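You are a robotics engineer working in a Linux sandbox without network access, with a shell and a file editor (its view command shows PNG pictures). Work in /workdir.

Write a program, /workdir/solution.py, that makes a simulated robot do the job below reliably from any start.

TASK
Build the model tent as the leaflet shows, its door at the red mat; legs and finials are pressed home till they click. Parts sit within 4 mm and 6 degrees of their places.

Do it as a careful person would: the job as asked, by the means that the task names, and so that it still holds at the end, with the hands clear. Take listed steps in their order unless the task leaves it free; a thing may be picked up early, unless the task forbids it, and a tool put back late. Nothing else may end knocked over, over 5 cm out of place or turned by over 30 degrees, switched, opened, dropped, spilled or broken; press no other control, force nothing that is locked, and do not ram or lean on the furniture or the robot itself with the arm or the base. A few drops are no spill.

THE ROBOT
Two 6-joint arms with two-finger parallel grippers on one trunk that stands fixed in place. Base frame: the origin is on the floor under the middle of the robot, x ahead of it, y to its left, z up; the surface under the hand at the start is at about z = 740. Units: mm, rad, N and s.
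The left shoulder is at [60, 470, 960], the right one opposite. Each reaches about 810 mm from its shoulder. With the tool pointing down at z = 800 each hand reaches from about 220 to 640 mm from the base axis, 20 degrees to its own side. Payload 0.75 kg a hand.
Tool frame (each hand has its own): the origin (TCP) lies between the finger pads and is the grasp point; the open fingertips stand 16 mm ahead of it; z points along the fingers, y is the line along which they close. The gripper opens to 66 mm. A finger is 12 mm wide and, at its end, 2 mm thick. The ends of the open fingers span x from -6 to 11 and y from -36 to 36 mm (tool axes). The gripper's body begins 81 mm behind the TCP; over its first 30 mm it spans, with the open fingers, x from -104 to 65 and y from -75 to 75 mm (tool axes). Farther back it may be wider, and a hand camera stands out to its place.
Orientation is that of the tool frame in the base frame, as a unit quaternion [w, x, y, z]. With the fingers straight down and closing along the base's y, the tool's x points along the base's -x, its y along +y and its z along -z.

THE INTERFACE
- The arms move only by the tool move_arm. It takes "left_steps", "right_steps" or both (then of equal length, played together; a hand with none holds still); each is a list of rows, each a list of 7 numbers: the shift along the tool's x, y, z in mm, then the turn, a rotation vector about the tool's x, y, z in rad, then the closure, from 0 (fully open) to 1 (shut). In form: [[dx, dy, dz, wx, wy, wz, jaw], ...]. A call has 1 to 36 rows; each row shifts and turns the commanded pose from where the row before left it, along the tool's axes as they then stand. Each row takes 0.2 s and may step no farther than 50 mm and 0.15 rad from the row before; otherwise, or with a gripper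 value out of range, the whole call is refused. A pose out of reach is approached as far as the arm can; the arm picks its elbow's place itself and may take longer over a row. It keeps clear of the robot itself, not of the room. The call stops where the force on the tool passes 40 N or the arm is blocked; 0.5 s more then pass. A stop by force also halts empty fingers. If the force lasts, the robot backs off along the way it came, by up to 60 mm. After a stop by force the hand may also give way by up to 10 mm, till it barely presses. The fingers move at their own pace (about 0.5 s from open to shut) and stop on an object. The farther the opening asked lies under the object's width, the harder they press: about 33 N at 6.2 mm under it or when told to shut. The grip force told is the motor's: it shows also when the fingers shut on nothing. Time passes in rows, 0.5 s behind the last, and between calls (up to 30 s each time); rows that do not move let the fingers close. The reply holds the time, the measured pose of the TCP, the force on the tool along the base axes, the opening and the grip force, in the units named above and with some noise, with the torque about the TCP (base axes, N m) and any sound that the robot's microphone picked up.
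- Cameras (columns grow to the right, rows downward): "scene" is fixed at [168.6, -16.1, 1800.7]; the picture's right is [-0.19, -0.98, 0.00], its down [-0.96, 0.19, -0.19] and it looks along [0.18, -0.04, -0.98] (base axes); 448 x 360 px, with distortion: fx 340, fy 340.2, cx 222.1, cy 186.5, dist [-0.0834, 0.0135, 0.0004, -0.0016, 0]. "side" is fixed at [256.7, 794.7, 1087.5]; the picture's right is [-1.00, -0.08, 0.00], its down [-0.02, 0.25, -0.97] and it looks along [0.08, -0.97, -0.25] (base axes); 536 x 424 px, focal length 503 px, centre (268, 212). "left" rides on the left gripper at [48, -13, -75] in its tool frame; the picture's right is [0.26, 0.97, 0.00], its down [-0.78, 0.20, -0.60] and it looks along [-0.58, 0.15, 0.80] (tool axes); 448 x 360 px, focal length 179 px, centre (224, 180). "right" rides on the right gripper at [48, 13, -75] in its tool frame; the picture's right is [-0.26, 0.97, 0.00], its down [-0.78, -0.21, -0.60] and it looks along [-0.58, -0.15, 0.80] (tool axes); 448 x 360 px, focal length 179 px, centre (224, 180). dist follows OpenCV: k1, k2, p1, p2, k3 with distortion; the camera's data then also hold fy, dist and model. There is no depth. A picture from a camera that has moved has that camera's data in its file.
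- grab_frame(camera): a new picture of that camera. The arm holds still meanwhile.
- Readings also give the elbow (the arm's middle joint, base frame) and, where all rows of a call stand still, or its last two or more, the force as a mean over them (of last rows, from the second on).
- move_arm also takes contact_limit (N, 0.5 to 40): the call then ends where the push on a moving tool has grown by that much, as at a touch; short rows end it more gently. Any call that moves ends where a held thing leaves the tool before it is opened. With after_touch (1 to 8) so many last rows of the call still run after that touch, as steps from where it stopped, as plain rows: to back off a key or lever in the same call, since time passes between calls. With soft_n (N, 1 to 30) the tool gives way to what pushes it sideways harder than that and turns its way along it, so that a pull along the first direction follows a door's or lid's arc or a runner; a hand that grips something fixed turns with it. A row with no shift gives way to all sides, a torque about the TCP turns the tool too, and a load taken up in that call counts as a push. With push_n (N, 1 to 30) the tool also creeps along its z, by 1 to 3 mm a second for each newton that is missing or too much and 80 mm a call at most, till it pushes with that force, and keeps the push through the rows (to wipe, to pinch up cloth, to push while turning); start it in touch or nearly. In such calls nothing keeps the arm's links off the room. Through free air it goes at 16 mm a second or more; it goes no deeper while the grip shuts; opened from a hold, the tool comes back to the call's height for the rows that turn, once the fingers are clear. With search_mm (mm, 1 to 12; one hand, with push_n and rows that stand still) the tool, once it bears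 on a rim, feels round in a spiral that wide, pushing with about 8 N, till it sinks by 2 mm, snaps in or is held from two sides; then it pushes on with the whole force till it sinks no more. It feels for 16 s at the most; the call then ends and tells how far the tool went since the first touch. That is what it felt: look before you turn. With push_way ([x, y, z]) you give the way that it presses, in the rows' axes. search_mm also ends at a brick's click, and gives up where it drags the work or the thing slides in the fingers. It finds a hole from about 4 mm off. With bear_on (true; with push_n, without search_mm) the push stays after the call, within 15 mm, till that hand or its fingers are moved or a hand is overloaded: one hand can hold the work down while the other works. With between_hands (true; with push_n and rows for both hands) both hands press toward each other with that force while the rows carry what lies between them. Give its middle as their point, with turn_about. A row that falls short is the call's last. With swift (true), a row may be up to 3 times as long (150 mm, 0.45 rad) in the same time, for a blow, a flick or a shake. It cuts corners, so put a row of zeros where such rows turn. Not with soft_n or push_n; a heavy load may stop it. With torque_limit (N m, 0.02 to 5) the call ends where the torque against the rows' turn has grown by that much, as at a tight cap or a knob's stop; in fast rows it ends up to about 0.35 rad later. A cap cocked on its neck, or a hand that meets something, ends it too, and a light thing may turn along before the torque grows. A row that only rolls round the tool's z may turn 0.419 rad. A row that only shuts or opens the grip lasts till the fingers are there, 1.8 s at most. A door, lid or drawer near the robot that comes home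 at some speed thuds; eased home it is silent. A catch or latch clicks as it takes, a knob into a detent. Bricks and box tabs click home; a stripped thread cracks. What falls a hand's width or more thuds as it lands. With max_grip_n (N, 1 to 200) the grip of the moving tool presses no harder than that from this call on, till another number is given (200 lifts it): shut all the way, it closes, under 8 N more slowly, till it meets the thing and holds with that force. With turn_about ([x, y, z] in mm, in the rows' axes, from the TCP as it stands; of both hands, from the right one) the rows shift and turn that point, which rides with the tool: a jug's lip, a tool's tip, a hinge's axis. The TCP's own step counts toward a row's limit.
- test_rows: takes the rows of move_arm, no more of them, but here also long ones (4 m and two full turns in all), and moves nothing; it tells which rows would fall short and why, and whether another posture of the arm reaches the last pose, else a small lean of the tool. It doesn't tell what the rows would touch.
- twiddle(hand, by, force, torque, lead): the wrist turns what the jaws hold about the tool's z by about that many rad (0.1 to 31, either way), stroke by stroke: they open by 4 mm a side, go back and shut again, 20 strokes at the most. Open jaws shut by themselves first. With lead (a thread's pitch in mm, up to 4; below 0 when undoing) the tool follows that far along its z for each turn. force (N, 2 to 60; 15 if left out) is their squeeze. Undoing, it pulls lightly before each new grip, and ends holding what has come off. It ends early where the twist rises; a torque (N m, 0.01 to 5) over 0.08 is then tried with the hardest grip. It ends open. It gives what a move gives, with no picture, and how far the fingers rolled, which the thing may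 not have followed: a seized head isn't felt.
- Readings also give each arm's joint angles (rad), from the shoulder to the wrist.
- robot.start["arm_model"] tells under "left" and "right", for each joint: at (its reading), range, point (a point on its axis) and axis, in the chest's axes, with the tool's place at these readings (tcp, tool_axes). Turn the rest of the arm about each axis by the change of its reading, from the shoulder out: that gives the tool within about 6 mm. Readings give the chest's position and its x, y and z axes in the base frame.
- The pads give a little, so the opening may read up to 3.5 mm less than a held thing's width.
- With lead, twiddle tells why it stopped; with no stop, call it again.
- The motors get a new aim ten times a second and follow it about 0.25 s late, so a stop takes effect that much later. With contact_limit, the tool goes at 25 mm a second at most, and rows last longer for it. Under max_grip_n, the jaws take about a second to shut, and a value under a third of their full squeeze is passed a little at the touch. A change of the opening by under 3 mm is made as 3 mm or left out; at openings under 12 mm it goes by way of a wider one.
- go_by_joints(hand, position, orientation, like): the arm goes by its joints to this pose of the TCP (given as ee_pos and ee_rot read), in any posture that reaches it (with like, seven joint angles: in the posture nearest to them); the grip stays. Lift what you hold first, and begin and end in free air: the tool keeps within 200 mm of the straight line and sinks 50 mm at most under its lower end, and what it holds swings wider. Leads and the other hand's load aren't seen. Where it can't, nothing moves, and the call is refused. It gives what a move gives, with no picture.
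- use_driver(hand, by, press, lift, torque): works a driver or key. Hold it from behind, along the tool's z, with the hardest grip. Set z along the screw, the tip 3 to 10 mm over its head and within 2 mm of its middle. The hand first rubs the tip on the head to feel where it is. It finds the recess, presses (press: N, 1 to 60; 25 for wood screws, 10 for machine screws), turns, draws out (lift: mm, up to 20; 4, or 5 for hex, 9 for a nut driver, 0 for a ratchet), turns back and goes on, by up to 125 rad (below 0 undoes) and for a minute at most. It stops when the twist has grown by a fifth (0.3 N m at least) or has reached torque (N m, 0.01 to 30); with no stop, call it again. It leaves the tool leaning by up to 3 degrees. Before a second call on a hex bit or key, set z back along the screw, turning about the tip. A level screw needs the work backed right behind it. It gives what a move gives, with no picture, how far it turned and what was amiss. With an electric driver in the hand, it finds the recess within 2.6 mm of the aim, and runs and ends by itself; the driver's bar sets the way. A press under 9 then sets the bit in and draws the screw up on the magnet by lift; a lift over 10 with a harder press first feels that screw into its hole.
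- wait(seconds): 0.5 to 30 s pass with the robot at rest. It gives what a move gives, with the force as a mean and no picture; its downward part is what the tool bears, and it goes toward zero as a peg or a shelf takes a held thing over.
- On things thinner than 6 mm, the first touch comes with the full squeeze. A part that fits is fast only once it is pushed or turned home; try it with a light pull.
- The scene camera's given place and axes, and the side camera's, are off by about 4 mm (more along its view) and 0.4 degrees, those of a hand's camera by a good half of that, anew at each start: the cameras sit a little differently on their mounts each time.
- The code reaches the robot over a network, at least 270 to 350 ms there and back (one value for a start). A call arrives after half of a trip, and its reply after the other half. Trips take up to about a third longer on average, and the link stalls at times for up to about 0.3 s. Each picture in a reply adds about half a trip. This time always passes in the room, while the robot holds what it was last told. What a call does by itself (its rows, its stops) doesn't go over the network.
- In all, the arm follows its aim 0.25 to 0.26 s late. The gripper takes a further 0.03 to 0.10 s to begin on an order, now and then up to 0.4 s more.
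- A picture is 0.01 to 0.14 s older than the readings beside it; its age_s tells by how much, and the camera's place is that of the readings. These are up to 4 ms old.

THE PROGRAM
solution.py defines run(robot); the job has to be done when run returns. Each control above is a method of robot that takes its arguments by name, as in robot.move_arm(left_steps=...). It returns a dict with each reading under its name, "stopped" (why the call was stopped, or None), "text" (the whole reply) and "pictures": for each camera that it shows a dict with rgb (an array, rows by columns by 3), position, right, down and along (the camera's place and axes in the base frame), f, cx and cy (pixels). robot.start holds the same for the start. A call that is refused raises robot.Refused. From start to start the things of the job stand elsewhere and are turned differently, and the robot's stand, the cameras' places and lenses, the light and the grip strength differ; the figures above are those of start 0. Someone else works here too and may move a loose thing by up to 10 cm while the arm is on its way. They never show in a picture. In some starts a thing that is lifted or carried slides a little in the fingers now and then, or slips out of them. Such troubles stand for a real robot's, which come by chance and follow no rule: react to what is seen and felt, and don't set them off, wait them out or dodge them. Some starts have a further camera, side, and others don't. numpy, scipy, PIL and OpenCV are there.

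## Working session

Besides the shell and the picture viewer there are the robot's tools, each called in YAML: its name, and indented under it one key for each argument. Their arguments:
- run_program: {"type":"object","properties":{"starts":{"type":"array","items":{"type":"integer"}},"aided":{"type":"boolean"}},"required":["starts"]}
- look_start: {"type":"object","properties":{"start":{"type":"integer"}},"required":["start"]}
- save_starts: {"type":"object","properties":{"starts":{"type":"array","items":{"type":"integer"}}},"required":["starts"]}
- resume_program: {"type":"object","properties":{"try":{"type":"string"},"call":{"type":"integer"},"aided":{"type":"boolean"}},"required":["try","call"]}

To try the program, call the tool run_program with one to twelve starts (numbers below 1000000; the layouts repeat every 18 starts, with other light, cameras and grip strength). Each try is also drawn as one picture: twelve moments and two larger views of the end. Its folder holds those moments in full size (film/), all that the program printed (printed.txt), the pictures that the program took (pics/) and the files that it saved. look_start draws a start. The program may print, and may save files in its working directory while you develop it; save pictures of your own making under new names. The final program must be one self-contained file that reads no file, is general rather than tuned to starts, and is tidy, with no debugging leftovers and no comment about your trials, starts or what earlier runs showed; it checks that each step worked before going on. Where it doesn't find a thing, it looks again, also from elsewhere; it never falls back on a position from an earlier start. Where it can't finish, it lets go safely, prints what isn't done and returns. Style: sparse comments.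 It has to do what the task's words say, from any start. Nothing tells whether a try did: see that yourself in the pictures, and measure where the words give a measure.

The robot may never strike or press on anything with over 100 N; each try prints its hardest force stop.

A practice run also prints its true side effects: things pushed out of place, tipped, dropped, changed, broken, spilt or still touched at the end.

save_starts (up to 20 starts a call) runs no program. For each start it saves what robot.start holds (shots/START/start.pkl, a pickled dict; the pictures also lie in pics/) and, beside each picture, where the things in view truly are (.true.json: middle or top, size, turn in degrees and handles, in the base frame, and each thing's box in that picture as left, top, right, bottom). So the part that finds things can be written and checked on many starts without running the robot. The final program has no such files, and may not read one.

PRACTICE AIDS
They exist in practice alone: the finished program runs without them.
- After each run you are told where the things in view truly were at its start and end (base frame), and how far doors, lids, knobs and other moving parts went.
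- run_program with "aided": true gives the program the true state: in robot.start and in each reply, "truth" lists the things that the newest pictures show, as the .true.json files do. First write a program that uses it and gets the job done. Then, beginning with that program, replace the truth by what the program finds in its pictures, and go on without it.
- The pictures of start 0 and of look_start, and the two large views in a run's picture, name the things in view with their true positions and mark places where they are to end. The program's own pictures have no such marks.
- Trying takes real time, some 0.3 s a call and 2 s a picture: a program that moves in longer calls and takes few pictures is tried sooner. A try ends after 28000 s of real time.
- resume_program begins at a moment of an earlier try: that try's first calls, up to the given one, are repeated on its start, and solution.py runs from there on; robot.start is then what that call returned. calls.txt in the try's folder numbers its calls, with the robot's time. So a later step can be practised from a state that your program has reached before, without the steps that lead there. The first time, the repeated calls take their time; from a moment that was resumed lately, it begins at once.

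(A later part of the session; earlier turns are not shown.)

```bash
cd /workdir; cat src/h_site.py
```

```text
from g_kit import *
# ---------------------------------------------------------------- looking and moving about

PARKED = {'left': grip_at((340, 390, 1030), -65 * DEG, 35 * DEG),
          'right': grip_at((340, -390, 1030), 65 * DEG, 35 * DEG)}
# Where the left hand looks for what the overhead camera doesn't show; the right hand mirrors these.
LOOKOUTS = [(330, 330, 1010), (520, 330, 1000), (330, 90, 1010), (470, 130, 1000)]
CRUISES = (0, 800, 835, 870, 900, 930, 960, 1000, 1040)
TILTS = np.array([pose(R=rot([a, b, 0])) for a, b in box(*[np.arange(-48, 49, 6) * DEG] * 2)])
LINK_AXIS = np.outer(np.arange(0, 301, 30), UP)


def bearing(v):
    return np.arctan2(v[1], v[0])


def least_distance(pts, things):
    return min(shape.distance(apply(inv(T), pts)).min() for shape, T in things)


class Site:
    """The robot and what it knows of the table."""

    def __init__(self, robot):
        self.robot, self.world = robot, World()
        self.arms = [Arm(self.world, robot, side) for side in SHOULDER]
        self.overhead = Frame(self.world, None, camera_pose(robot.start['pictures']['scene']), spread((4, 4, 7), 0.4))
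        # The table is known to reach as near as the nearest thing on it.
        self.front, self.unseen, self.fallen = np.inf, list(STOCK), set()

    def other(self, arm):
        return self.arms[arm is self.arms[0]]

    def stands(self):
        """What stands on the table by itself."""
        return [body for body in self.world.bodies() if body.parent is None and body.kind in FITTED and not body.lost]

    def relief(self, without=(), margin=4, more=()):
        """The height map of everything but what the hands carry."""
        left_out = [frame for arm in self.arms for frame in arm.family()] + list(without)
        return Relief([(body.shape, body.T) for body in self.world.bodies() if body not in left_out] + list(more), margin)

    def look(self, *arms):
        """Takes pictures with the hands, or else from overhead, and finds again what has moved or slid."""
        views = [arm.picture() for arm in arms]
        views = views or [View(self.robot.grab_frame(camera='scene')['pictures']['scene'], self.overhead)]
        for view in views:
            self.world.observe(view)
            for stand in self.stands():
                if self.missing(stand, [view]):
                    self.track(stand, view)
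        for arm in self.arms:
            if arm.held and arms:
                self.world.weigh(views, arm.held, [(arm, arm.held.T, self.play(arm.held, 4))])
        return views

    @staticmethod
    def missing(body, views):
        count, share = tally(view.found[part] for view in views for part in body.family() if part in view.found)
        return count > 20 and share < FAINT.get(body.kind, PRESENT)

    @staticmethod
    def play(part, scale=1.0):
        """How a part may lie differently between the fingers; flat faces square it."""
        kind = KINDS[part.kind]
        spin = kind.wobble * (1 if kind.faces else np.sqrt(scale))
        cov = spread((0.8 * scale, 0.3, 0.8 * scale), (spin, max(1.2 * scale, spin), spin))
        return carried(cov, inv(part.local) @ pose(PINCH))

    def evidence(self, view, without=(), over=False):
        view.T = view.camera.T
        return view.evidence(self.world.scene(view.camera, without), over)

    def track(self, body, view, reach=130):
        """Looks for a thing on the table around its known place, and tells whether the picture shows it."""
        family, old = body.family(), flat(*apply(body.T, body.shape.middle)[:2], TABLE)
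        group, gain = [(part.shape, inv(old) @ part.T) for part in family], self.evidence(view, family)
        found = [entry for entry in view.search(gain, group, old[:2, 3], reach) if body.kind in KINDS or entry[1][0, 0] > 0]
        score, _, share = view.polish(gain, group, old, 1500, 1.5, 3, 1)
        guesses = [self.on_table(body, T @ group[0][1], 3) for _, T, _ in found]
        if self.world.weigh([view], body, guesses):
            return True
        if body not in view.found and found and found[0][0] > 1.15 * score + 10:
            body.reset(*guesses[0])
            return True
        count, edges = tally(view.found[part] for part in family if part in view.found)
        return share > 0.05 or (count > 10 and edges > PRESENT)

    @staticmethod
    def on_table(body, T, shift):
        """A guess that a body rests on the table, about at T."""
        return None, T, body.level((shift, shift, 0.1), (0.02, 0.02, shift * (2.5 if body.kind == 'finial' else 0.5)), T)

    def settled(self, part, T, eye):
        """A guess that a part, which the eye sees as if at T on the table, lies as low as it can on other things."""
        middle, relief, pts = apply(T, part.shape.middle), self.relief([part], 0), part.shape.skin(6)
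        poses = TILTS @ shifted(T, -middle)
        for height in range(0, 200, 2):
            raised = shifted(poses, middle + (eye - middle) * height / (eye - middle)[2])
            clear = relief.clearance(raised, pts)
            if clear.max() > -1:
                break
        return None, raised[clear.argmax()], part.level(4, (6, 6, 3), raised[clear.argmax()])

    def outlooks(self, near=None):
        """Pictures of the table from the hands at several places, beginning with one over a point."""
        posts = [(arm, np.array([x, y if arm.side == 'left' else -y, z])) for x, y, z in LOOKOUTS for arm in self.arms]
        if near is not None:
            arm = self.arms[int(near[1] < 0)]
            inward = (SHOULDER[arm.side] - near) * [1, 1, 0]
            posts.sort(key=lambda post: norm((post[1] - near)[:2]))
            posts.insert(0, (arm, np.r_[near[:2], 990] + inward / norm(inward) * max(norm(inward) - 520, 40)))
        for arm, point in posts:
            self.park(self.other(arm))
            self.swing(arm, grip_at(point, bearing(point - SHOULDER[arm.side]), -10 * DEG))
            yield self.look(arm)[0]

    def survey(self, first):
        """Finds what is still missing of the kit, in the overhead picture or else from the hands."""
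        for entry in list(self.unseen):
            kind, content = entry
            resting = RESTING.get(kind, pose())
            group = [(SHAPES[kind], resting)] + [(SHAPES[name], local) for name, local in content]
            for view in itertools.chain([first], () if kind == 'leaflet' else self.outlooks()):
                found = view.search(self.evidence(view), group, (440, 0), 600)
                if found:
                    body = Frame(self.world, None, pose(), spread(0, 0), kind)
                    body.reset(*self.on_table(body, found[0][1] @ resting, 6 if view is first else 12))
                    for name, local in content:
                        Frame(self.world, body, local, spread((0.4, 0.4, 0.1), 0.4), name)
                    self.front = min(self.front, apply(body.T, body.shape.hull)[:, 0].min())
                    self.unseen.remove(entry)
                    break
        self.world.observe(first)

    def review(self):
        """Parks the hands and checks where everything stands."""
        for arm in self.arms:
            self.park(arm)
        first, = self.look()
        for stand in self.stands():
            if stand not in self.fallen and not self.track(stand, first) and stand.family()[-1].kind in KINDS:
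                if not any(self.track(stand, view, 400) for view in self.outlooks(stand.T[:3, 3])) and stand.kind in KINDS:
                    stand.lose()
        if self.unseen:
            self.survey(first)

    def retrieve(self, part, places):
        """Looks for a lost part in some places on the stands, and for how it may lie about."""
        near = part.T[:3, 3]
        for k, view in enumerate(self.outlooks(near)):
            gain = self.evidence(view, over=True)
            guesses = [(stand, stand.T @ local, spread(1.5, 2)) for stand, local in places]
            for lying in (poses[part.kind] for poses in (RESTING, FALLEN) if part.kind in poses):
                for _, T, _ in view.search(gain, [(part.shape, lying)], near[:2], 700 if k else 250):
                    guesses += [self.on_table(part, T @ lying, 3), self.settled(part, T @ lying, view.T[:3, 3])]
            if self.world.weigh([view], part, guesses):
                return self.fallen.add(part)

    @staticmethod
    def outline_of(arm):
        pts = hand_skin(max(arm.opening, WIDE_OPEN * (1 - arm.jaw)))
        return pts if arm.held is None else np.vstack([pts, apply(arm.held.local, arm.held.shape.skin(6))])

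    def apart(self, arm, path, postures=None, load=True):
        """The least distance from the other arm and its load along a path of joint angles."""
        other, pts, mine = self.other(arm), self.outline_of(arm)[::4], []
        for q in path:
            T, _, links = chain(arm.side, q + arm.joints.error(q))
            mine += [apply(T, pts)] + [apply(link, LINK_AXIS) for link in links]
        return least_distance(np.vstack(mine), [part for q in postures or [other.q] for part in other.whole(q, load)])

    @staticmethod
    def raised(arm, T, height):
        """A pose that much higher, drawn toward the shoulder as far as the reach asks."""
        inward = (SHOULDER[arm.side] - T[:3, 3]) * [1, 1, 0]
        for back in range(0, 200, 15):
            higher = shifted(T, UP * height + inward / norm(inward) * back)
            if height == 0 or spare(arm.side, higher) > 5:
                return higher
        return T

    def route(self, arm, T):
        """A path of joint angles through free air to T, as low as clears everything, and what room it lacks."""
        pts, relief, best = self.outline_of(arm), self.relief(margin=9), None
        for detour, back, cruise in itertools.product(([], [PARKED[arm.side]]), (0, 90), CRUISES):
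            ends = [end @ pose(-UP * back) for end in (arm.T, T)]
            ends = [end if spare(arm.side, end) > 5 else near for end, near in zip(ends, (arm.T, T))]
            up, down = (self.raised(arm, end, max(cruise - apply(end, pts)[:, 2].min(), 0)) for end in ends)
            corners, path = [arm.q] + [arm.solve(corner) for corner in [ends[0], up, *detour, down, ends[1], T]], []
            for a, b in zip(corners, corners[1:]):
                length = norm((b - a) * [600, 600, 450, 150, 200, 120])
                path += list(np.linspace(a, b, int(length / 12) + 2)[1:]) if length > 1 or not path else []
            poses = np.array([chain(arm.side, q + arm.joints.error(q))[0] for q in path])
            from_ends = np.minimum(*(norm(poses[:, :3, 3] - end[:3, 3]) for end in (arm.T, T)))
            lack = np.maximum(np.minimum(from_ends / 3, 15) - relief.clearance(poses, pts), 0).sum()
            if best is None or lack < best[1]:
                lack += 5 * max(20 - self.apart(arm, path[1::2] or path), 0)
            if best is None or lack < best[1] - (10 if detour else 1):
                best = path, lack
            if lack < 1:
                break
        return best

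    def swing(self, arm, T):
        if not arm.aim_known:
            arm.jump(arm.solve(self.raised(arm, arm.T, 30)))
        path = self.route(arm, T)[0]
        arm.follow(path[:-2][::-2][::-1] + path[-2:])
        if arm.stopped:
            arm.shunned.append(T)
            raise Setback('the arm was stopped on its way')

    def park(self, arm):
        if norm(arm.T[:3, 3] - PARKED[arm.side][:3, 3]) > 30:
            self.swing(arm, PARKED[arm.side])

    def gate(self, arm, T):
        """The nearest pose with room all round from which a straight line leads to T."""
        pts, wide, narrow = self.outline_of(arm), self.relief(margin=8), self.relief(margin=3)
        sideways = [(0, 0)] + [(r * np.cos(a), r * np.sin(a)) for r in (15, 30, 50) for a in np.arange(8) * np.pi / 4]
        offsets = np.array([(x, y, z) for x, y in sideways for z in range(0, 150, 10)])
        offsets = offsets[np.argsort(norm(offsets * [3, 3, 1]))]
        gates = shifted(np.tile(T, (len(offsets), 1, 1)), offsets)
        usable = spare(arm.side, gates) > 4
        gates, offsets = gates[usable], offsets[usable]
        clear = wide.clearance(gates, pts)
        for k in np.flatnonzero(clear > 6):
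            way = shifted(np.tile(T, (12, 1, 1)), np.outer(np.arange(1, 13) / 12, offsets[k]))
            if narrow.clearance(way, pts).min() > 0:
                return gates[k]
        return gates[clear.argmax()] if len(gates) else T

    def rise(self, arm):
        """Lifts a hand clear of what is around it."""
        arm.line(shifted(arm.T, UP * 22), self.gate(arm, shifted(arm.T, UP * 30)))

    def watch(self, arm, point, busy):
        """Brings an idle hand to where its camera sees a point, clear of the other hand's poses."""
        other, arm.jaw = self.other(arm), 0.0
        styles = np.array(box(range(-45, 46, 15), (35, 50, 65), (110, 150, 190, 240, 300)), float)
        toward = bearing(point - SHOULDER[arm.side])
        posts = np.array([grip_at(point, toward + az * DEG, tilt * DEG) @ pose(-UP * back) for az, tilt, back in styles])
        costs = (norm((styles - [0, 50, 0]) / [60, 40, 1e9]) ** 2 + styles[:, 2] / 100
                 + 3 * (abs(posts[:, :3, 2] @ busy[-1][:3, 1]) - 0.6) ** 2 + arm.dislike(posts))
        pts = np.vstack([hand_skin(WIDE_OPEN), hand_skin(10)])
        usable = (spare(arm.side, posts) > 15) & (self.relief(margin=15).clearance(posts, pts) > 20)
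        postures = [other.q] + [other.solve(T) for T in busy]
        for post in posts[usable][costs[usable].argsort()]:
            if self.apart(arm, [arm.solve(post)], postures) > 35 and self.route(arm, post)[1] < 10:
                return self.swing(arm, post)
```

```bash
cd /workdir; cat tl.py; rm -f v/*.png; python - <<'E'
from tl import *
import cv2
ims=[cv2.resize(cv2.imread(f'runs/020_start105/pics/{n}.png'),None,fx=1.7,fy=1.7,interpolation=cv2.INTER_CUBIC) for n in ['004_scene','007_left','009_left','012_left']]
import numpy as np
cv2.imwrite('v/a.png',np.vstack([np.hstack(ims[:2]),np.hstack(ims[2:])]))
E
ls runs/020_start105; ls runs/020_start105/pics | tail -50 | grep png
```

```text
import pickle, json, numpy as np, cv2
from PIL import Image
def start(i): return pickle.load(open(f'/workdir/shots/{i}/start.pkl','rb'))
def up(a,k=2,interp=cv2.INTER_CUBIC): return cv2.resize(a,None,fx=k,fy=k,interpolation=interp)
def save(a,n): Image.fromarray(np.clip(a,0,255).astype(np.uint8)).save('/workdir/v/'+n+'.png')
def grid(ims,cols):
    h=max(i.shape[0] for i in ims); w=max(i.shape[1] for i in ims)
    rows=(len(ims)+cols-1)//cols
    o=np.zeros((rows*h,cols*w,3),np.uint8)
    for k,i in enumerate(ims): o[k//cols*h:k//cols*h+i.shape[0],k%cols*w:k%cols*w+i.shape[1]]=i
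    return o
def rd(p): return np.array(Image.open(p).convert('RGB'))
def ray(c,u,v):
    x=(u-c['cx'])/c['f']; y=(v-c['cy'])/c.get('fy',c['f'])
    if 'dist' in c:
        x,y=cv2.undistortPoints(np.array([[[x,y]]],float),np.eye(3),np.array(c['dist'],float))[0,0]
    d=np.array(c['right'])*x+np.array(c['down'])*y+np.array(c['along'])
    return np.array(c['position'],float),d/np.linalg.norm(d)
def tri(rays):
    A=np.zeros((3,3));b=np.zeros(3)
    for o,d in rays:
        M=np.eye(3)-np.outer(d,d);A+=M;b+=M@o
    return np.linalg.solve(A,b)
calls.txt
film
film.png
pics
printed.txt
solution.py
266_left.png
268_left.png
273_right.png
277_left.png
279_left.png
282_left.png
285_left.png
287_left.png
293_right.png
295_right.png
297_right.png
299_right.png
301_scene.png
304_left.png
306_left.png
310_right.png
315_left.png
317_left.png
319_left.png
322_left.png
324_left.png
330_right.png
332_right.png
334_right.png
336_right.png
```

View /workdir/v/a.png

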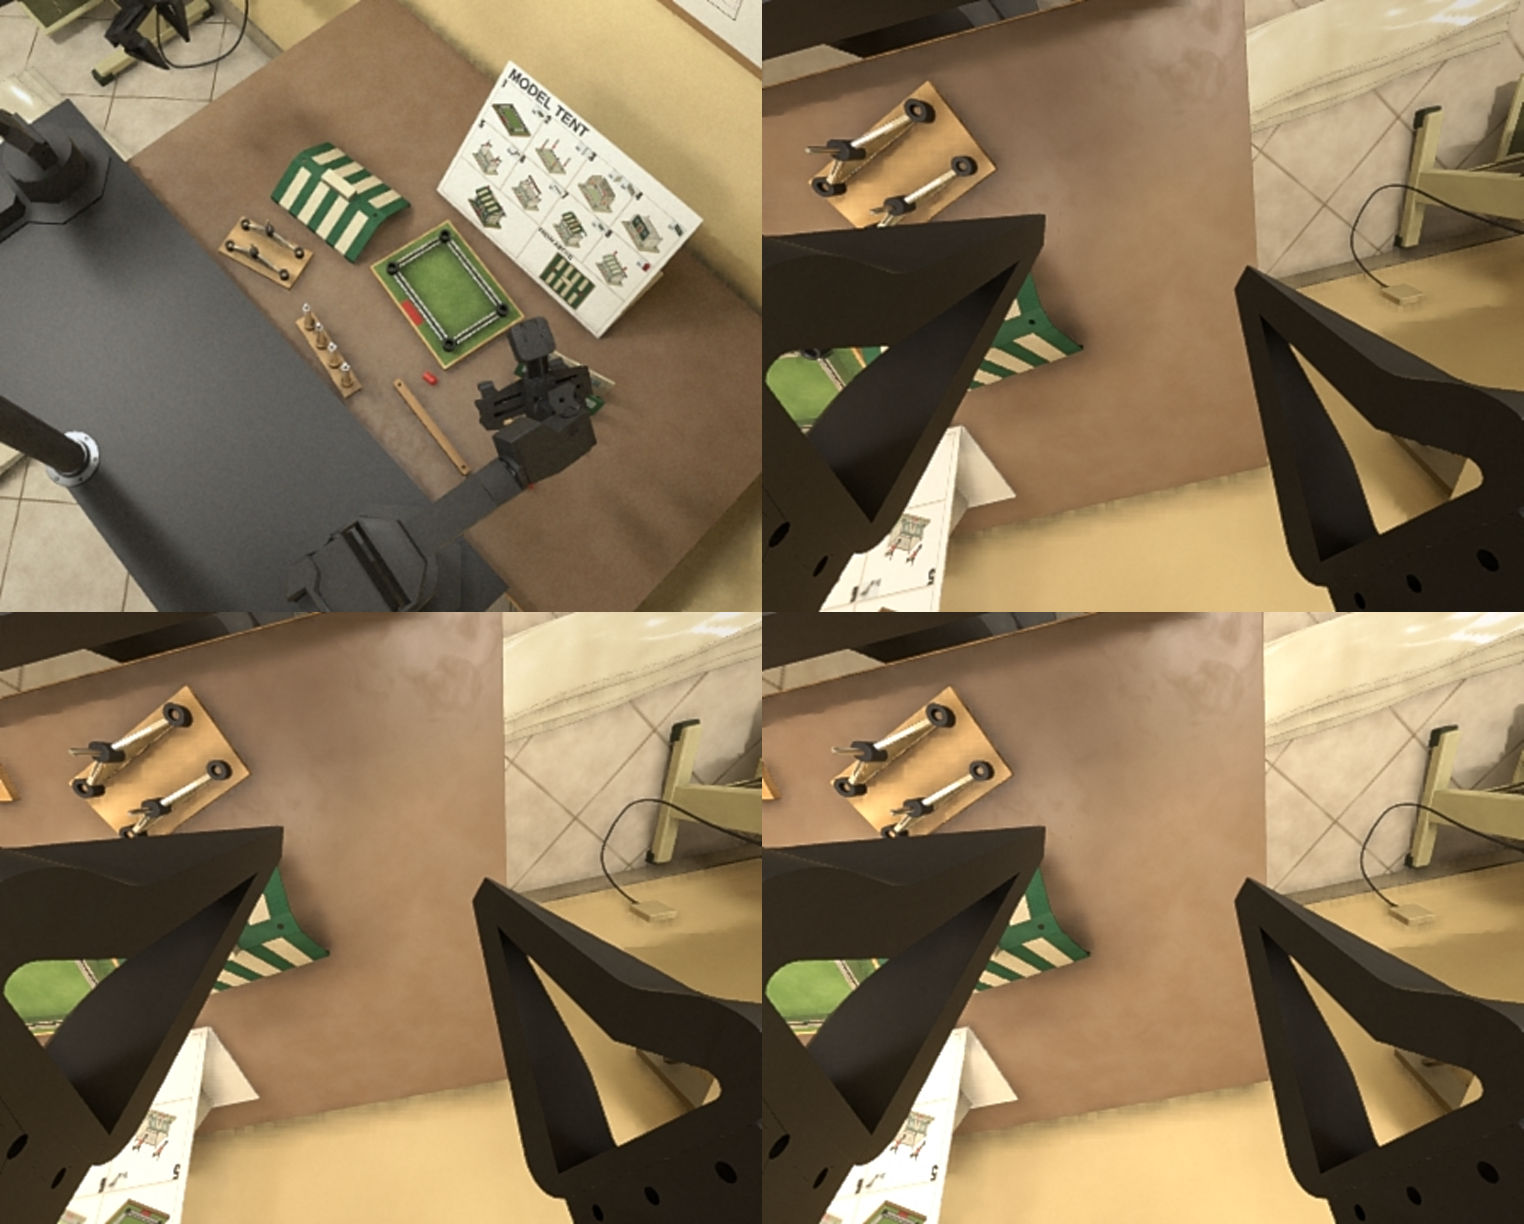

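```bash
cd /workdir; cat src/d_view.py src/g_kit.py
```

```text
from c_kin import *
# ---------------------------------------------------------------- pictures

# Brightness, red over green and green over blue, as logarithms: means, spreads and correlations.
PALETTE = np.array([
    [4.90, 0.12, 0.22, 0.70, 0.20, 0.22, 0.0, 0.0, 0.3],  # unknown
    [4.90, 0.228, 0.252, 0.16, 0.026, 0.033, -0.6, -0.5, 0.8],  # table
    [5.00, 0.25, 0.39, 0.25, 0.036, 0.068, -0.6, -0.5, 0.8],  # wood
    [4.74, -0.12, 0.57, 0.18, 0.05, 0.08, 0.0, 0.0, -0.3],  # lawn
    [4.55, 0.93, 0.19, 0.30, 0.16, 0.07, -0.4, -0.55, 0.3],  # red
    [4.00, 0.09, 0.18, 0.38, 0.08, 0.11, 0.1, -0.3, 0.2],  # black
    [3.90, 0.30, 0.42, 0.45, 0.14, 0.22, -0.2, 0.0, 0.5],  # hole
    [4.96, 0.10, 0.22, 0.35, 0.10, 0.13, 0.0, -0.6, 0.2],  # metal
    [5.24, 0.115, 0.225, 0.26, 0.032, 0.048, -0.55, -0.45, 0.75],  # cream
    [4.40, -0.37, 0.37, 0.21, 0.17, 0.07, 0.0, -0.3, -0.2],  # green
    [4.94, -0.01, 0.07, 0.24, 0.055, 0.06, -0.2, -0.4, 0.7],  # glass
    [4.73, 0.175, 0.30, 0.22, 0.05, 0.08, -0.5, -0.5, 0.75],  # canvas
    [3.85, 0.15, 0.23, 0.30, 0.055, 0.09, 0.0, 0.0, 0.7],  # finger
    [5.45, 0.04, 0.08, 0.15, 0.04, 0.06, -0.3, -0.3, 0.7],  # paper
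    [4.10, 0.09, 0.14, 0.42, 0.06, 0.10, 0.0, 0.0, 0.7],  # robot
])
TONES, SHADE = PALETTE[:, :3], np.array([-0.7, 0.07, 0.12])
CORRELATIONS = np.c_[np.ones(len(PALETTE)), PALETTE[:, 6:]][:, [[0, 1, 2], [1, 0, 3], [2, 3, 0]]]
WHITEN = np.linalg.cholesky(inv(PALETTE[:, 3:6, None] * PALETTE[:, None, 3:6] * CORRELATIONS))
# Materials that look alike share a class.
CLASSES = ['unknown', 'table', 'wood', 'lawn', 'red', 'black', 'metal', 'cream', 'green', 'glass', 'paper']
LIKE = {'hole': 'black', 'finger': 'black', 'robot': 'black', 'canvas': 'metal'}
CLASS_OF = np.array([CLASSES.index(LIKE.get(name, name)) for name in MATERIALS])
ODDS = {'unknown': 0.3, 'table': 2, 'metal': 0.3, 'canvas': 0.05, 'hole': 0.1, 'glass': 0.3}


def tone(rgb):
    logs = np.log(np.maximum(rgb, 0) + 10)
    return np.stack([logs.mean(-1), logs[..., 0] - logs[..., 1], logs[..., 1] - logs[..., 2]], -1)


def camera_pose(picture):
    u, _, v = np.linalg.svd(np.array([picture['right'], picture['down'], picture['along']], float).T)
    return pose(picture['position'], u @ v)


def pick_rows(table, rows):
    return {key: column[rows] for key, column in table.items()}


class View:
    """One picture. A scene is a list of shapes, each with its pose in the camera's frame."""

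    def __init__(self, picture, camera):
        rgb, self.f, self.camera = picture['rgb'], picture['f'], camera
        self.centre = np.array([picture['cx'], picture['cy']]) - 0.5
        if 'dist' in picture:
            lens = [np.array([[self.f, 0, self.centre[0]], [0, fy, self.centre[1]], [0, 0, 1]])
                    for fy in (picture.get('fy', self.f), self.f)]
            rgb = cv2.undistort(rgb, lens[0], np.array(picture['dist'], float), None, lens[1])
        self.rgb, self.size = rgb.astype(np.float32), np.array(rgb.shape[1::-1])
        self.tones = tone(cv2.GaussianBlur(self.rgb, (0, 0), 0.7))
        self.T = camera_pose(picture)

    def pixel(self, X):
        return self.centre + self.f * X[..., :2] / np.maximum(X[..., 2:], 1.0)

    def rays(self, u):
        return np.c_[(u - self.centre) / self.f, np.ones(len(u))]

    def slopes(self, X):
        """How the pixels of points move with a small twist in the camera's frame."""
        J = np.zeros((len(X), 2, 3))
        J[:, 0, 0] = J[:, 1, 1] = self.f / X[:, 2]
        J[:, :, 2] = -self.f * X[:, :2] / X[:, 2:] ** 2
        return np.concatenate([J, np.cross(X[:, None], J)], 2)

    def cast(self, scene, u):
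        """The depth, material, face and shape that the pixels u should show."""
        rays = self.rays(u)
        depth = (TABLE - self.T[2, 3]) / np.minimum(rays @ self.T[2, :3], -1e-4) + 0.3
        x, y, _ = apply(self.T, rays * depth[:, None]).T
        material = np.where((x > 195) & (x < 790) & (abs(y) < 600), MAT['table'], MAT['unknown'])
        face, owner, count = np.full(len(u), -1), np.full(len(u), -1), itertools.count()
        for index, (shape, T) in enumerate(scene):
            X = apply(T, shape.pts)
            U = self.pixel(X)
            low, high = np.minimum.reduceat(U, shape.first), np.maximum.reduceat(U, shape.first)
            ahead = np.maximum.reduceat(X[:, 2], shape.first) > 5
            near = np.flatnonzero(((u >= low.min(0)) & (u <= high.max(0))).all(1))
            ux, uy = u[near].T
            for i in np.flatnonzero(ahead) if len(near) else ():
                j = near[(ux >= low[i, 0]) & (ux <= high[i, 0]) & (uy >= low[i, 1]) & (uy <= high[i, 1])]
                if not len(j):
                    continue
                solid = shape.solids[i]
                normals = solid.planes[:, :3] @ T[:3, :3].T
                rate = rays[j] @ normals.T + 1e-12
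                t = (normals @ T[:3, 3] - solid.planes[:, 3]) / rate
                entry = np.where(rate < 0, t, -1e9)
                side, entry = entry.argmax(1), entry.max(1)
                hit = (entry <= np.where(rate > 0, t, 1e9).min(1)) & (entry < depth[j]) & (entry > 0)
                j = j[hit]
                depth[j], material[j], owner[j] = entry[hit], solid.material, index
                face[j] = next(count) * 1000 + side[hit]
        return depth, material, face, owner

    def outline(self, scene, wanted, step=3.0):
        """Points along the edges that the wanted shapes should show, with the materials on both sides."""
        found = [(np.zeros(0, int), np.zeros(0, int), np.zeros((0, 3)), np.zeros((0, 2)))]
        for index in wanted:
            shape, T = scene[index]
            X = apply(T, shape.pts)[shape.ends]
            behind = np.maximum(25 - X[..., 2:], 0)
            X = X + (X[:, ::-1] - X) * np.minimum(behind / (abs(X[:, ::-1] - X)[..., 2:] + 1e-9), 1)
            facing = (shape.normals @ T[:3, :3].T * X[:, :1]).sum(2) < 0
            U = self.pixel(X)
            length = norm(U[:, 1] - U[:, 0])
            edge = np.flatnonzero(((facing[:, 0] != facing[:, 1]) | (facing.any(1) & shape.crease))
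                                  & (X[:, :, 2].min(1) > 24) & (length > 0.3)
                                  & (U.max(1) > 0).all(1) & (U.min(1) < self.size).all(1))
            if not len(edge):
                continue
            spans = np.minimum(length[edge], 900)
            ends = np.cumsum(spans)
            at = np.arange(step / 2, ends[-1], step)
            k = np.searchsorted(ends, at)
            t, edge = 1 - (ends[k] - at) / spans[k], edge[k]
            t = t * X[edge, 0, 2] / (t * X[edge, 0, 2] + (1 - t) * X[edge, 1, 2])
            along = (U[edge, 1] - U[edge, 0]) / length[edge, None]
            found.append((np.full(len(edge), index), edge, X[edge, 0] + (X[edge, 1] - X[edge, 0]) * t[:, None],
                          along[:, ::-1] * [1, -1]))
        marks = dict(zip(('owner', 'edge', 'X', 'normal'), map(np.concatenate, zip(*found))))
        u = self.pixel(marks['X'])
        inside = ((u > 3) & (u < self.size - 4)).all(1)
        marks, u = pick_rows(marks, inside), u[inside]
        beside = 1.3 * marks['normal']
        depth, material, face, owner = (a.reshape(3, -1) for a in self.cast(scene, np.vstack([u, u - beside, u + beside])))
        own, z = owner[1:] == marks['owner'], marks['X'][:, 2]
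        shown = (depth[0] > z - 0.6) & (face[1] != face[2]) & own.any(0) & (own | (depth[1:] > z - 3)).all(0)
        of_robot = np.isin(material[1:], [MAT['finger'], MAT['robot']])
        shown &= ~(material[1:] == MAT['red']).all(0)
        shown &= ~of_robot.all(0) & ~(own & (material[1:] == MAT['robot'])).any(0)
        marks['sides'] = np.where(material[1:] == MAT['robot'], MAT['unknown'], material[1:]).T
        marks, u = pick_rows(marks, shown), u[shown]
        i, j = cKDTree(u).query_pairs(step * 0.7, output_type='ndarray').T
        normal = marks['normal']
        double = ((abs(((u[i] - u[j]) * normal[i]).sum(1)) < 0.5) & (marks['edge'][i] != marks['edge'][j])
                  & (abs((normal[i] * normal[j]).sum(1)) > 0.97))
        return pick_rows(marks, ~np.isin(np.arange(len(u)), j[double]))

    def balance(self, scene):
        """Finds the colour cast from the surfaces that should be in view, and how the table's gloss varies it."""
        u = np.stack(np.meshgrid(*(np.arange(4, n, 8) for n in self.size)), -1)
        material = self.cast(scene, u.reshape(-1, 2))[1].reshape(u.shape[:2])
        off = self.tones[u[..., 1], u[..., 0]] - TONES[material]
        sure = np.isin(material, [MAT[name] for name in ('table', 'wood', 'lawn', 'cream')])
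        self.tint, gloss, self.maps = np.zeros(3), np.zeros_like(off), {}
        if sure.sum() > 20:
            self.tint = np.median(off[sure], 0)
            for _ in range(6):
                weights = np.exp(-0.5 * norm((off[sure] - self.tint) / [0.4, 0.07, 0.09]) ** 2) + 1e-9
                self.tint = np.average(off[sure], 0, weights)
        off -= self.tint
        for _ in range(4):
            weights = np.exp(-0.5 * norm((off - gloss) / [0.25, 0.04, 0.04]) ** 2) * (material == MAT['table'])
            sums = cv2.GaussianBlur(np.dstack([off * weights[..., None], weights]), (0, 0), 2)
            gloss = sums[..., :3] / (sums[..., 3:] + 0.03)
        self.tint = cv2.resize((self.tint + gloss).astype(np.float32), tuple(self.size))

    def chances(self, blur):
        """For each class of material, how likely each pixel shows it."""
        if 0 not in self.maps:
            tones = (self.tones - self.tint).astype(np.float32)
            p = np.zeros((len(CLASSES),) + tones.shape[:2], np.float32)
            for name, mean, whiten, k in zip(MATERIALS, TONES, WHITEN, CLASS_OF):
                off = cv2.transform(tones, np.c_[whiten.T, -whiten.T @ mean]) ** 2
                fit = 1 / (1 + (off[..., 0] + off[..., 1] + off[..., 2]) / 5)
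                p[k] += ODDS.get(name, 1) * float(np.linalg.det(whiten)) * (fit * fit) ** 2
            self.maps[0] = p / p.sum(0)
            self.maps[0][0] = 0
        if blur not in self.maps:
            self.maps[blur] = np.stack([cv2.GaussianBlur(p, (0, 0), blur) for p in self.maps[0]])
        return self.maps[blur]

    def index(self, u):
        x, y = (np.clip(u[..., k] + 0.5, 0, self.size[k] - 1).astype(np.int32) for k in (0, 1))
        return y * self.size[0] + x

    def contrast(self, marks, u, blur):
        """How well the materials on both sides of the marks agree with the picture, were they at u."""
        maps = self.chances(blur).ravel()
        first, second = CLASS_OF[marks['sides']].T * self.size.prod()
        step = ((blur + 1) * marks['normal']).astype(np.float32)
        back, on = self.index(u - step), self.index(u + step)
        return (maps[back + first] - maps[back + second] + maps[on + second] - maps[on + first]).sum(-1)

    def coarse_fit(self, marks, cov):
        """The twist of a rigid group, within its uncertainty, that shows the most contrast."""
        rows = np.flatnonzero(np.diff(CLASS_OF[marks['sides']])[:, 0])
        marks = pick_rows(marks, RANDOM.permutation(rows)[:300])
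        scale, axes = np.linalg.eigh(cov)
        root = axes * np.sqrt(np.maximum(scale, 0))
        moves = (self.slopes(marks['X']) @ root).reshape(-1, 6).astype(np.float32)
        u = self.pixel(marks['X']).astype(np.float32)
        doubt = np.sqrt((moves ** 2).sum() / max(len(u), 1))
        mean, scatter = np.zeros(6), np.eye(6)
        for blur in (5, 5, 3, 3, 2, 1, 1)[0 if doubt > 7 else 2 if doubt > 3.5 else 4:]:
            z = mean + RANDOM.standard_normal((1200, 6)) @ np.linalg.cholesky(scatter).T
            z[0] = mean
            shifts = (z.astype(np.float32) @ moves.T).reshape(len(z), -1, 2)
            best = z[np.argsort(0.5 * norm(z) ** 2 - self.contrast(marks, u + shifts, blur))[:30]]
            mean = best[:8].mean(0)
            scatter = (best - mean).T @ (best - mean) / 25 + 1e-4 * np.eye(6)
        return root @ mean

    def edges(self, marks, u, reach):
        """Up to three edges across each mark: their offsets in pixels, and how well they suit its materials."""
        t = np.arange(-reach - 2, reach + 2.01, 0.5)
        normal, line = marks['normal'], 0
        for k in (-1, 0, 1):
            at = ((u + k * normal[:, ::-1] * [1, -1])[:, None] + t[:, None] * normal[:, None]).astype(np.float32)
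            line = line + cv2.remap(self.rgb, at, None, cv2.INTER_LINEAR, borderMode=cv2.BORDER_REPLICATE) / 3
        steep = norm(line[:, 4:-2] - line[:, 2:-4])
        before, here, after = steep[:, :-2], steep[:, 1:-1], steep[:, 2:]
        tones = tone(line) - self.tint.reshape(-1, 3)[self.index(u), None]

        def misfit(tones, material):
            lit, shaded = (norm((tones - shade - TONES[material][:, None]) @ WHITEN[material]) ** 2 for shade in (0, SHADE))
            off = np.minimum(lit, 3 + shaded / 4)
            return np.where((material == MAT['unknown'])[:, None], 2, np.minimum(off, 9 + 3 * np.sqrt(off)))

        a, b = marks['sides'].T
        right = misfit(tones[:, 1:-7], a) + misfit(tones[:, 7:-1], b)
        swapped = misfit(tones[:, 1:-7], b) + misfit(tones[:, 7:-1], a)
        order = np.where((a == b)[:, None], 0.4, 1 / (1 + np.exp(np.clip((right - swapped) / 2, -20, 20))))
        faint = 12 * np.clip(line[:, 4:-4].mean(2) / 110, 0.55, 1)
        suits = here ** 2 / (here ** 2 + faint ** 2) / (1 + (right / 14) ** 2) * order * (here >= before) * (here > after)
        offset = t[4:-4] + 0.25 * (after - before) / np.maximum(2 * here - before - after, 1e-6)
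        best = np.argsort(-suits, 1)[:, :3]
        return np.take_along_axis(offset, best, 1), np.take_along_axis(suits, best, 1)

    def evidence(self, scene, over=False):
        """For each class and pixel, how much better it explains the bare table, or also what is known to stand there."""
        p, table = self.chances(0), CLASSES.index('table')
        u = np.stack(np.meshgrid(*(np.arange(0.5, n, 2) for n in self.size)), -1)
        material = self.cast(scene, u.reshape(-1, 2))[1].reshape(u.shape[:2]).astype(np.uint8)
        material = cv2.resize(material, tuple(self.size), interpolation=cv2.INTER_NEAREST)
        bare = (material == MAT['table']).astype(np.uint8)
        usable = 1 - np.isin(material, [MAT['unknown'], MAT['finger'], MAT['robot']]).astype(np.uint8) if over else bare
        expected = np.stack([cv2.dilate((CLASS_OF[material] == k) * usable, np.ones((5, 5))) for k in range(len(p))])
        explained = (p * expected).sum(0)
        gain = np.log((p + 0.1) / (0.2 + 0.6 * explained)) - 0.3 * expected
        gain[table] = np.log((explained + 0.1) / (0.2 + 0.6 * explained)) - 0.3
        gain[CLASSES.index('metal')] = np.maximum(gain[CLASSES.index('metal')], 0)
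        plain = cv2.erode(bare * (self.chances(1)[table] > 0.6), np.ones((7, 7)))
        top = usable - bare
        if plain.any():
            cv2.fillConvexPoly(top, cv2.convexHull(cv2.findNonZero(plain)), 1)
        hidden = 1 - cv2.erode(usable, np.ones((3, 3))) * cv2.dilate(top, np.ones((5, 5)))
        hidden[[0, -1]] = hidden[:, [0, -1]] = 1
        gain[0], gain[:, hidden > 0] = 0, 0
        return gain

    def template(self, group, T, count):
        """Points on a group of shapes and on the table around it, the classes they should show, and their area."""
        placed = inv(self.T) @ T
        group = [(shape, placed @ local) for shape, local in group]
        corners = self.pixel(np.vstack([apply(T, shape.hull) for shape, T in group])).clip(-100, self.size + 100)
        step = max(np.sqrt(cv2.contourArea(cv2.convexHull(corners.astype(np.float32))) / count), 0.7)
        rim = int(np.ceil(2 / step))
        grid = np.stack(np.meshgrid(*(np.arange(a - rim * step, b + (rim + 1) * step, step)
                                      for a, b in zip(corners.min(0), corners.max(0)))), -1)
        u = grid.reshape(-1, 2) + RANDOM.uniform(-0.4, 0.4, (grid[..., 0].size, 2)) * step
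        depth, material, _, owner = self.cast(group, u)
        body = (owner >= 0).reshape(grid.shape[:2]).astype(np.uint8)
        keep = cv2.dilate(body, np.ones((2 * rim + 1,) * 2)).ravel() > 0
        classes = np.where(owner >= 0, CLASS_OF[material], CLASSES.index('table'))
        return apply(inv(placed), self.rays(u[keep]) * depth[keep, None]), classes[keep], step ** 2

    def scores(self, gain, poses, pts, classes, area):
        u = self.pixel(apply((inv(self.T) @ poses).astype(np.float32), pts.astype(np.float32)))
        return gain.ravel()[classes * self.size.prod() + self.index(u)].sum(-1) * area

    def likely_places(self, gain, group, around, reach):
        """A few spots on the table that show the colours of a group of shapes."""
        pts, classes, _ = self.template(group, flat(*around, TABLE), 150)
        pts = apply(flat(0, 0, 0, RANDOM.uniform(0, 2 * np.pi, len(pts))), pts[:, None])[:, 0]
        places = np.array(box(*[np.arange(-reach, reach + 1, 12)] * 2)) + around
        places = places[(abs(places - [470, 0]) < [280, 600]).all(1)]
        scores = self.scores(np.maximum(gain, 0), flat(*places.T, TABLE), pts, classes, 1)
        for _ in range(4):
            if scores.max() > 0:
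                yield places[scores.argmax()]
                scores[norm(places - places[scores.argmax()]) < 55] = 0

    def polish(self, gain, group, T, count, span, steps, turn):
        """The best of the level poses around T: its score, the pose, and the score per pixel."""
        offsets = np.array(box(*[np.linspace(-span, span, steps)] * 2, [-turn * DEG, 0, turn * DEG]))
        poses = flat(*(T[:2, 3] + offsets[:, :2]).T, TABLE, yaw_of(T) + offsets[:, 2])
        pts, classes, area = self.template(group, T, count)
        scores = self.scores(gain, poses, pts, classes, area)
        return scores.max(), poses[scores.argmax()], scores.max() / (len(pts) * area + 1)

    def search(self, gain, group, around, reach):
        """The level poses of a group of shapes that the evidence favours, the best first."""
        wide = np.stack([cv2.dilate(layer, np.ones((2, 2))) for layer in gain])
        found = [self.polish(wide, group, flat(*place, TABLE, yaw), 100, 33, 12, 6)
                 for place in self.likely_places(gain, group, around, reach) for yaw in np.arange(0, 360, 18) * DEG]
        for keep, count, span, turn in ((8, 300, 6, 3), (4, 900, 3, 1.5), (2, 1500, 1.5, 0.7)):
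            found.sort(key=lambda entry: -entry[0])
            poses = [T for _, T, _ in found[:keep]] + [T @ flat(0, 0, 0, np.pi) for _, T, _ in found[:1]]
            found = [self.polish(gain, group, T, count, span, 5, turn) for T in poses]
        return sorted((entry for entry in found if entry[2] > 0.05), key=lambda entry: -entry[0])
from f_arm import *
# ---------------------------------------------------------------- the kit

ON_SIDE = pose(R=about_y(90 * DEG))
# How parts are laid on the bare table, and how else they may come to lie when they fall.
RESTING = {'finial': pose(UP * 8.15, about_y(85 * DEG)) @ pose(-UP * 13.5), 'ridge pole': pose(), 'roof': pose(),
           'gable frame': pose(), 'leg': pose((-50, 0, 6)) @ ON_SIDE}
FLAT_WALL = pose((-41, 0, 2)) @ ON_SIDE @ flat(0, 0, 0, np.pi / 2)
FALLEN = {'finial': pose(), 'ridge pole': pose((0, 6, 8), rot(EAST * np.pi / 2)),
          'gable frame': pose((-30, 0, 8.7)) @ ON_SIDE,
          'end wall': FLAT_WALL, 'door wall': FLAT_WALL, 'window wall': FLAT_WALL}
WALLS = ('end wall', 'end wall', 'door wall', 'window wall')
# What stands on the table, the largest first, and what it holds.
STOCK = [('leaflet', []), ('base', []), ('roof', []),
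         ('wall holder', [(kind, flat(0, y, 10)) for kind, y in zip(WALLS, WALL_PLACES)]),
         ('gable holder', [('gable frame', flat(0, 25.5 * s, 10, np.pi / 2)) for s in BOTH]),
         ('leg holder', [('leg', flat(x, 0, 10)) for x in LEG_PLACES]),
         ('ridge pole', []), ('finial', []), ('finial', [])]


class Slot(namedtuple('Slot', 'kind x y z yaw', defaults=[0])):
    """A part's place on the base, whose mat lies toward -y."""

    @property
    def T(self):
        return flat(*self[1:])


STEPS = [[Slot('leg', 90 * a, 60 * b, 15) for a in BOTH for b in BOTH],
         [Slot('end wall', 90 * a, 0, 15, np.pi / 2) for a in BOTH] + [Slot('window wall', 0, 60, 15)],
         [Slot('door wall', 0, -60, 15)],
         [Slot('gable frame', 90 * a, 0, 101) for a in BOTH],
         [Slot('ridge pole', 0, 0, 150.6)],
         [Slot('roof', 0, 0, 104.5)],
         [Slot('finial', 90 * a, 0, 165) for a in BOTH]]


def grip_at(point, azimuth, tilt, flip=1):
    """The tool pinching a point, leaning so that its camera is below it, or above it when flipped."""
    a = about_z(azimuth)
    return tool_pose(point, a[:, 1] * flip, a @ [np.sin(tilt), 0, -np.cos(tilt)]) @ pose(-PINCH)


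class Kind:
    """How a kind of part is held: its width there, how deep it goes in, and the points that must meet."""

    def __init__(self, width, entry, height, keys, offsets=(0,), azimuths=(0,), tilts=range(-10, 56, 5), flips=(1,),
                 turns=2, faces=False, top=None, shallow=0, usual=(0, 15, 30), wobble=0.4, lying=None):
        self.width, self.entry, self.keys, self.faces = width, entry, np.array(keys, float), faces
        # A part that clicks can also be pressed on its top, at this height.
        self.top, self.wobble = top, wobble
        styles = np.array(box(offsets, (height,), azimuths, tilts, flips), float)
        self.costs = (styles[:, 0] / 60) ** 2 + ((styles[:, 2] - np.mean(azimuths)) / 70) ** 2
        # A part that has fallen over is taken at this height along it.
        if lying:
            more = box((0,), (lying,), (0,), range(45, 106, 10), BOTH)
            styles, self.costs = np.vstack([styles, more]), np.r_[self.costs, np.full(len(more), 2)]
        self.turns = flat(0, 0, 0, np.arange(turns) * 2 * np.pi / turns)
        self.grips = np.array([grip_at((x, 0, z), az * DEG, tilt * DEG, flip) @ pose(-UP * shallow)
                               for x, z, az, tilt, flip in styles])
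        self.usual = self.around(self.grips[np.isin(styles[:, 3], usual) & (styles[:, 4] == 1)]).reshape(-1, 4, 4)
        self.gap, self.height = width + 16, height
        self.skin = hand_skin(self.gap)
        if entry:
            self.skin = np.unique(np.vstack([self.skin, hand_skin(width)]), axis=0)

    def around(self, grips):
        """Each grip in every turn that the part's symmetry allows."""
        return self.turns @ grips[:, None]


LONG_WALL = Kind(4, 20, 74, [(-78, 0, 0), (78, 0, 0)], range(-60, 61, 20), faces=True)
KINDS = {
    'leg': Kind(12, 20, 74, [(0, 0, 0)], turns=24, top=100, wobble=1.4, lying=74),
    'end wall': Kind(4, 20, 74, [(-48, 0, 0), (48, 0, 0)], range(-30, 31, 15), faces=True),
    'window wall': LONG_WALL,
    'door wall': LONG_WALL,
    'gable frame': Kind(16, 14, 43, [(0, -60, 0), (0, 60, 0)], azimuths=range(45, 136, 15),
                        usual=(20, 40), wobble=1.4, lying=50),
    'ridge pole': Kind(16, 27.5, 9, [(-90, 0, 0), (90, 0, 0)], range(-50, 51, 25), faces=True),
    'roof': Kind(24, 15, 70, [(-90, 0, 59), (90, 0, 59)], range(-15, 16, 15), faces=True),
    'finial': Kind(17, 13, 16, [(0, 0, 0)], tilts=range(30, 141, 5), flips=BOTH, turns=24, top=26.5, shallow=2,
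                   usual=(60,), wobble=4),
}
RAIL = Kind(12, 0, 10.5, [(0, 0, 0)], faces=True)
```

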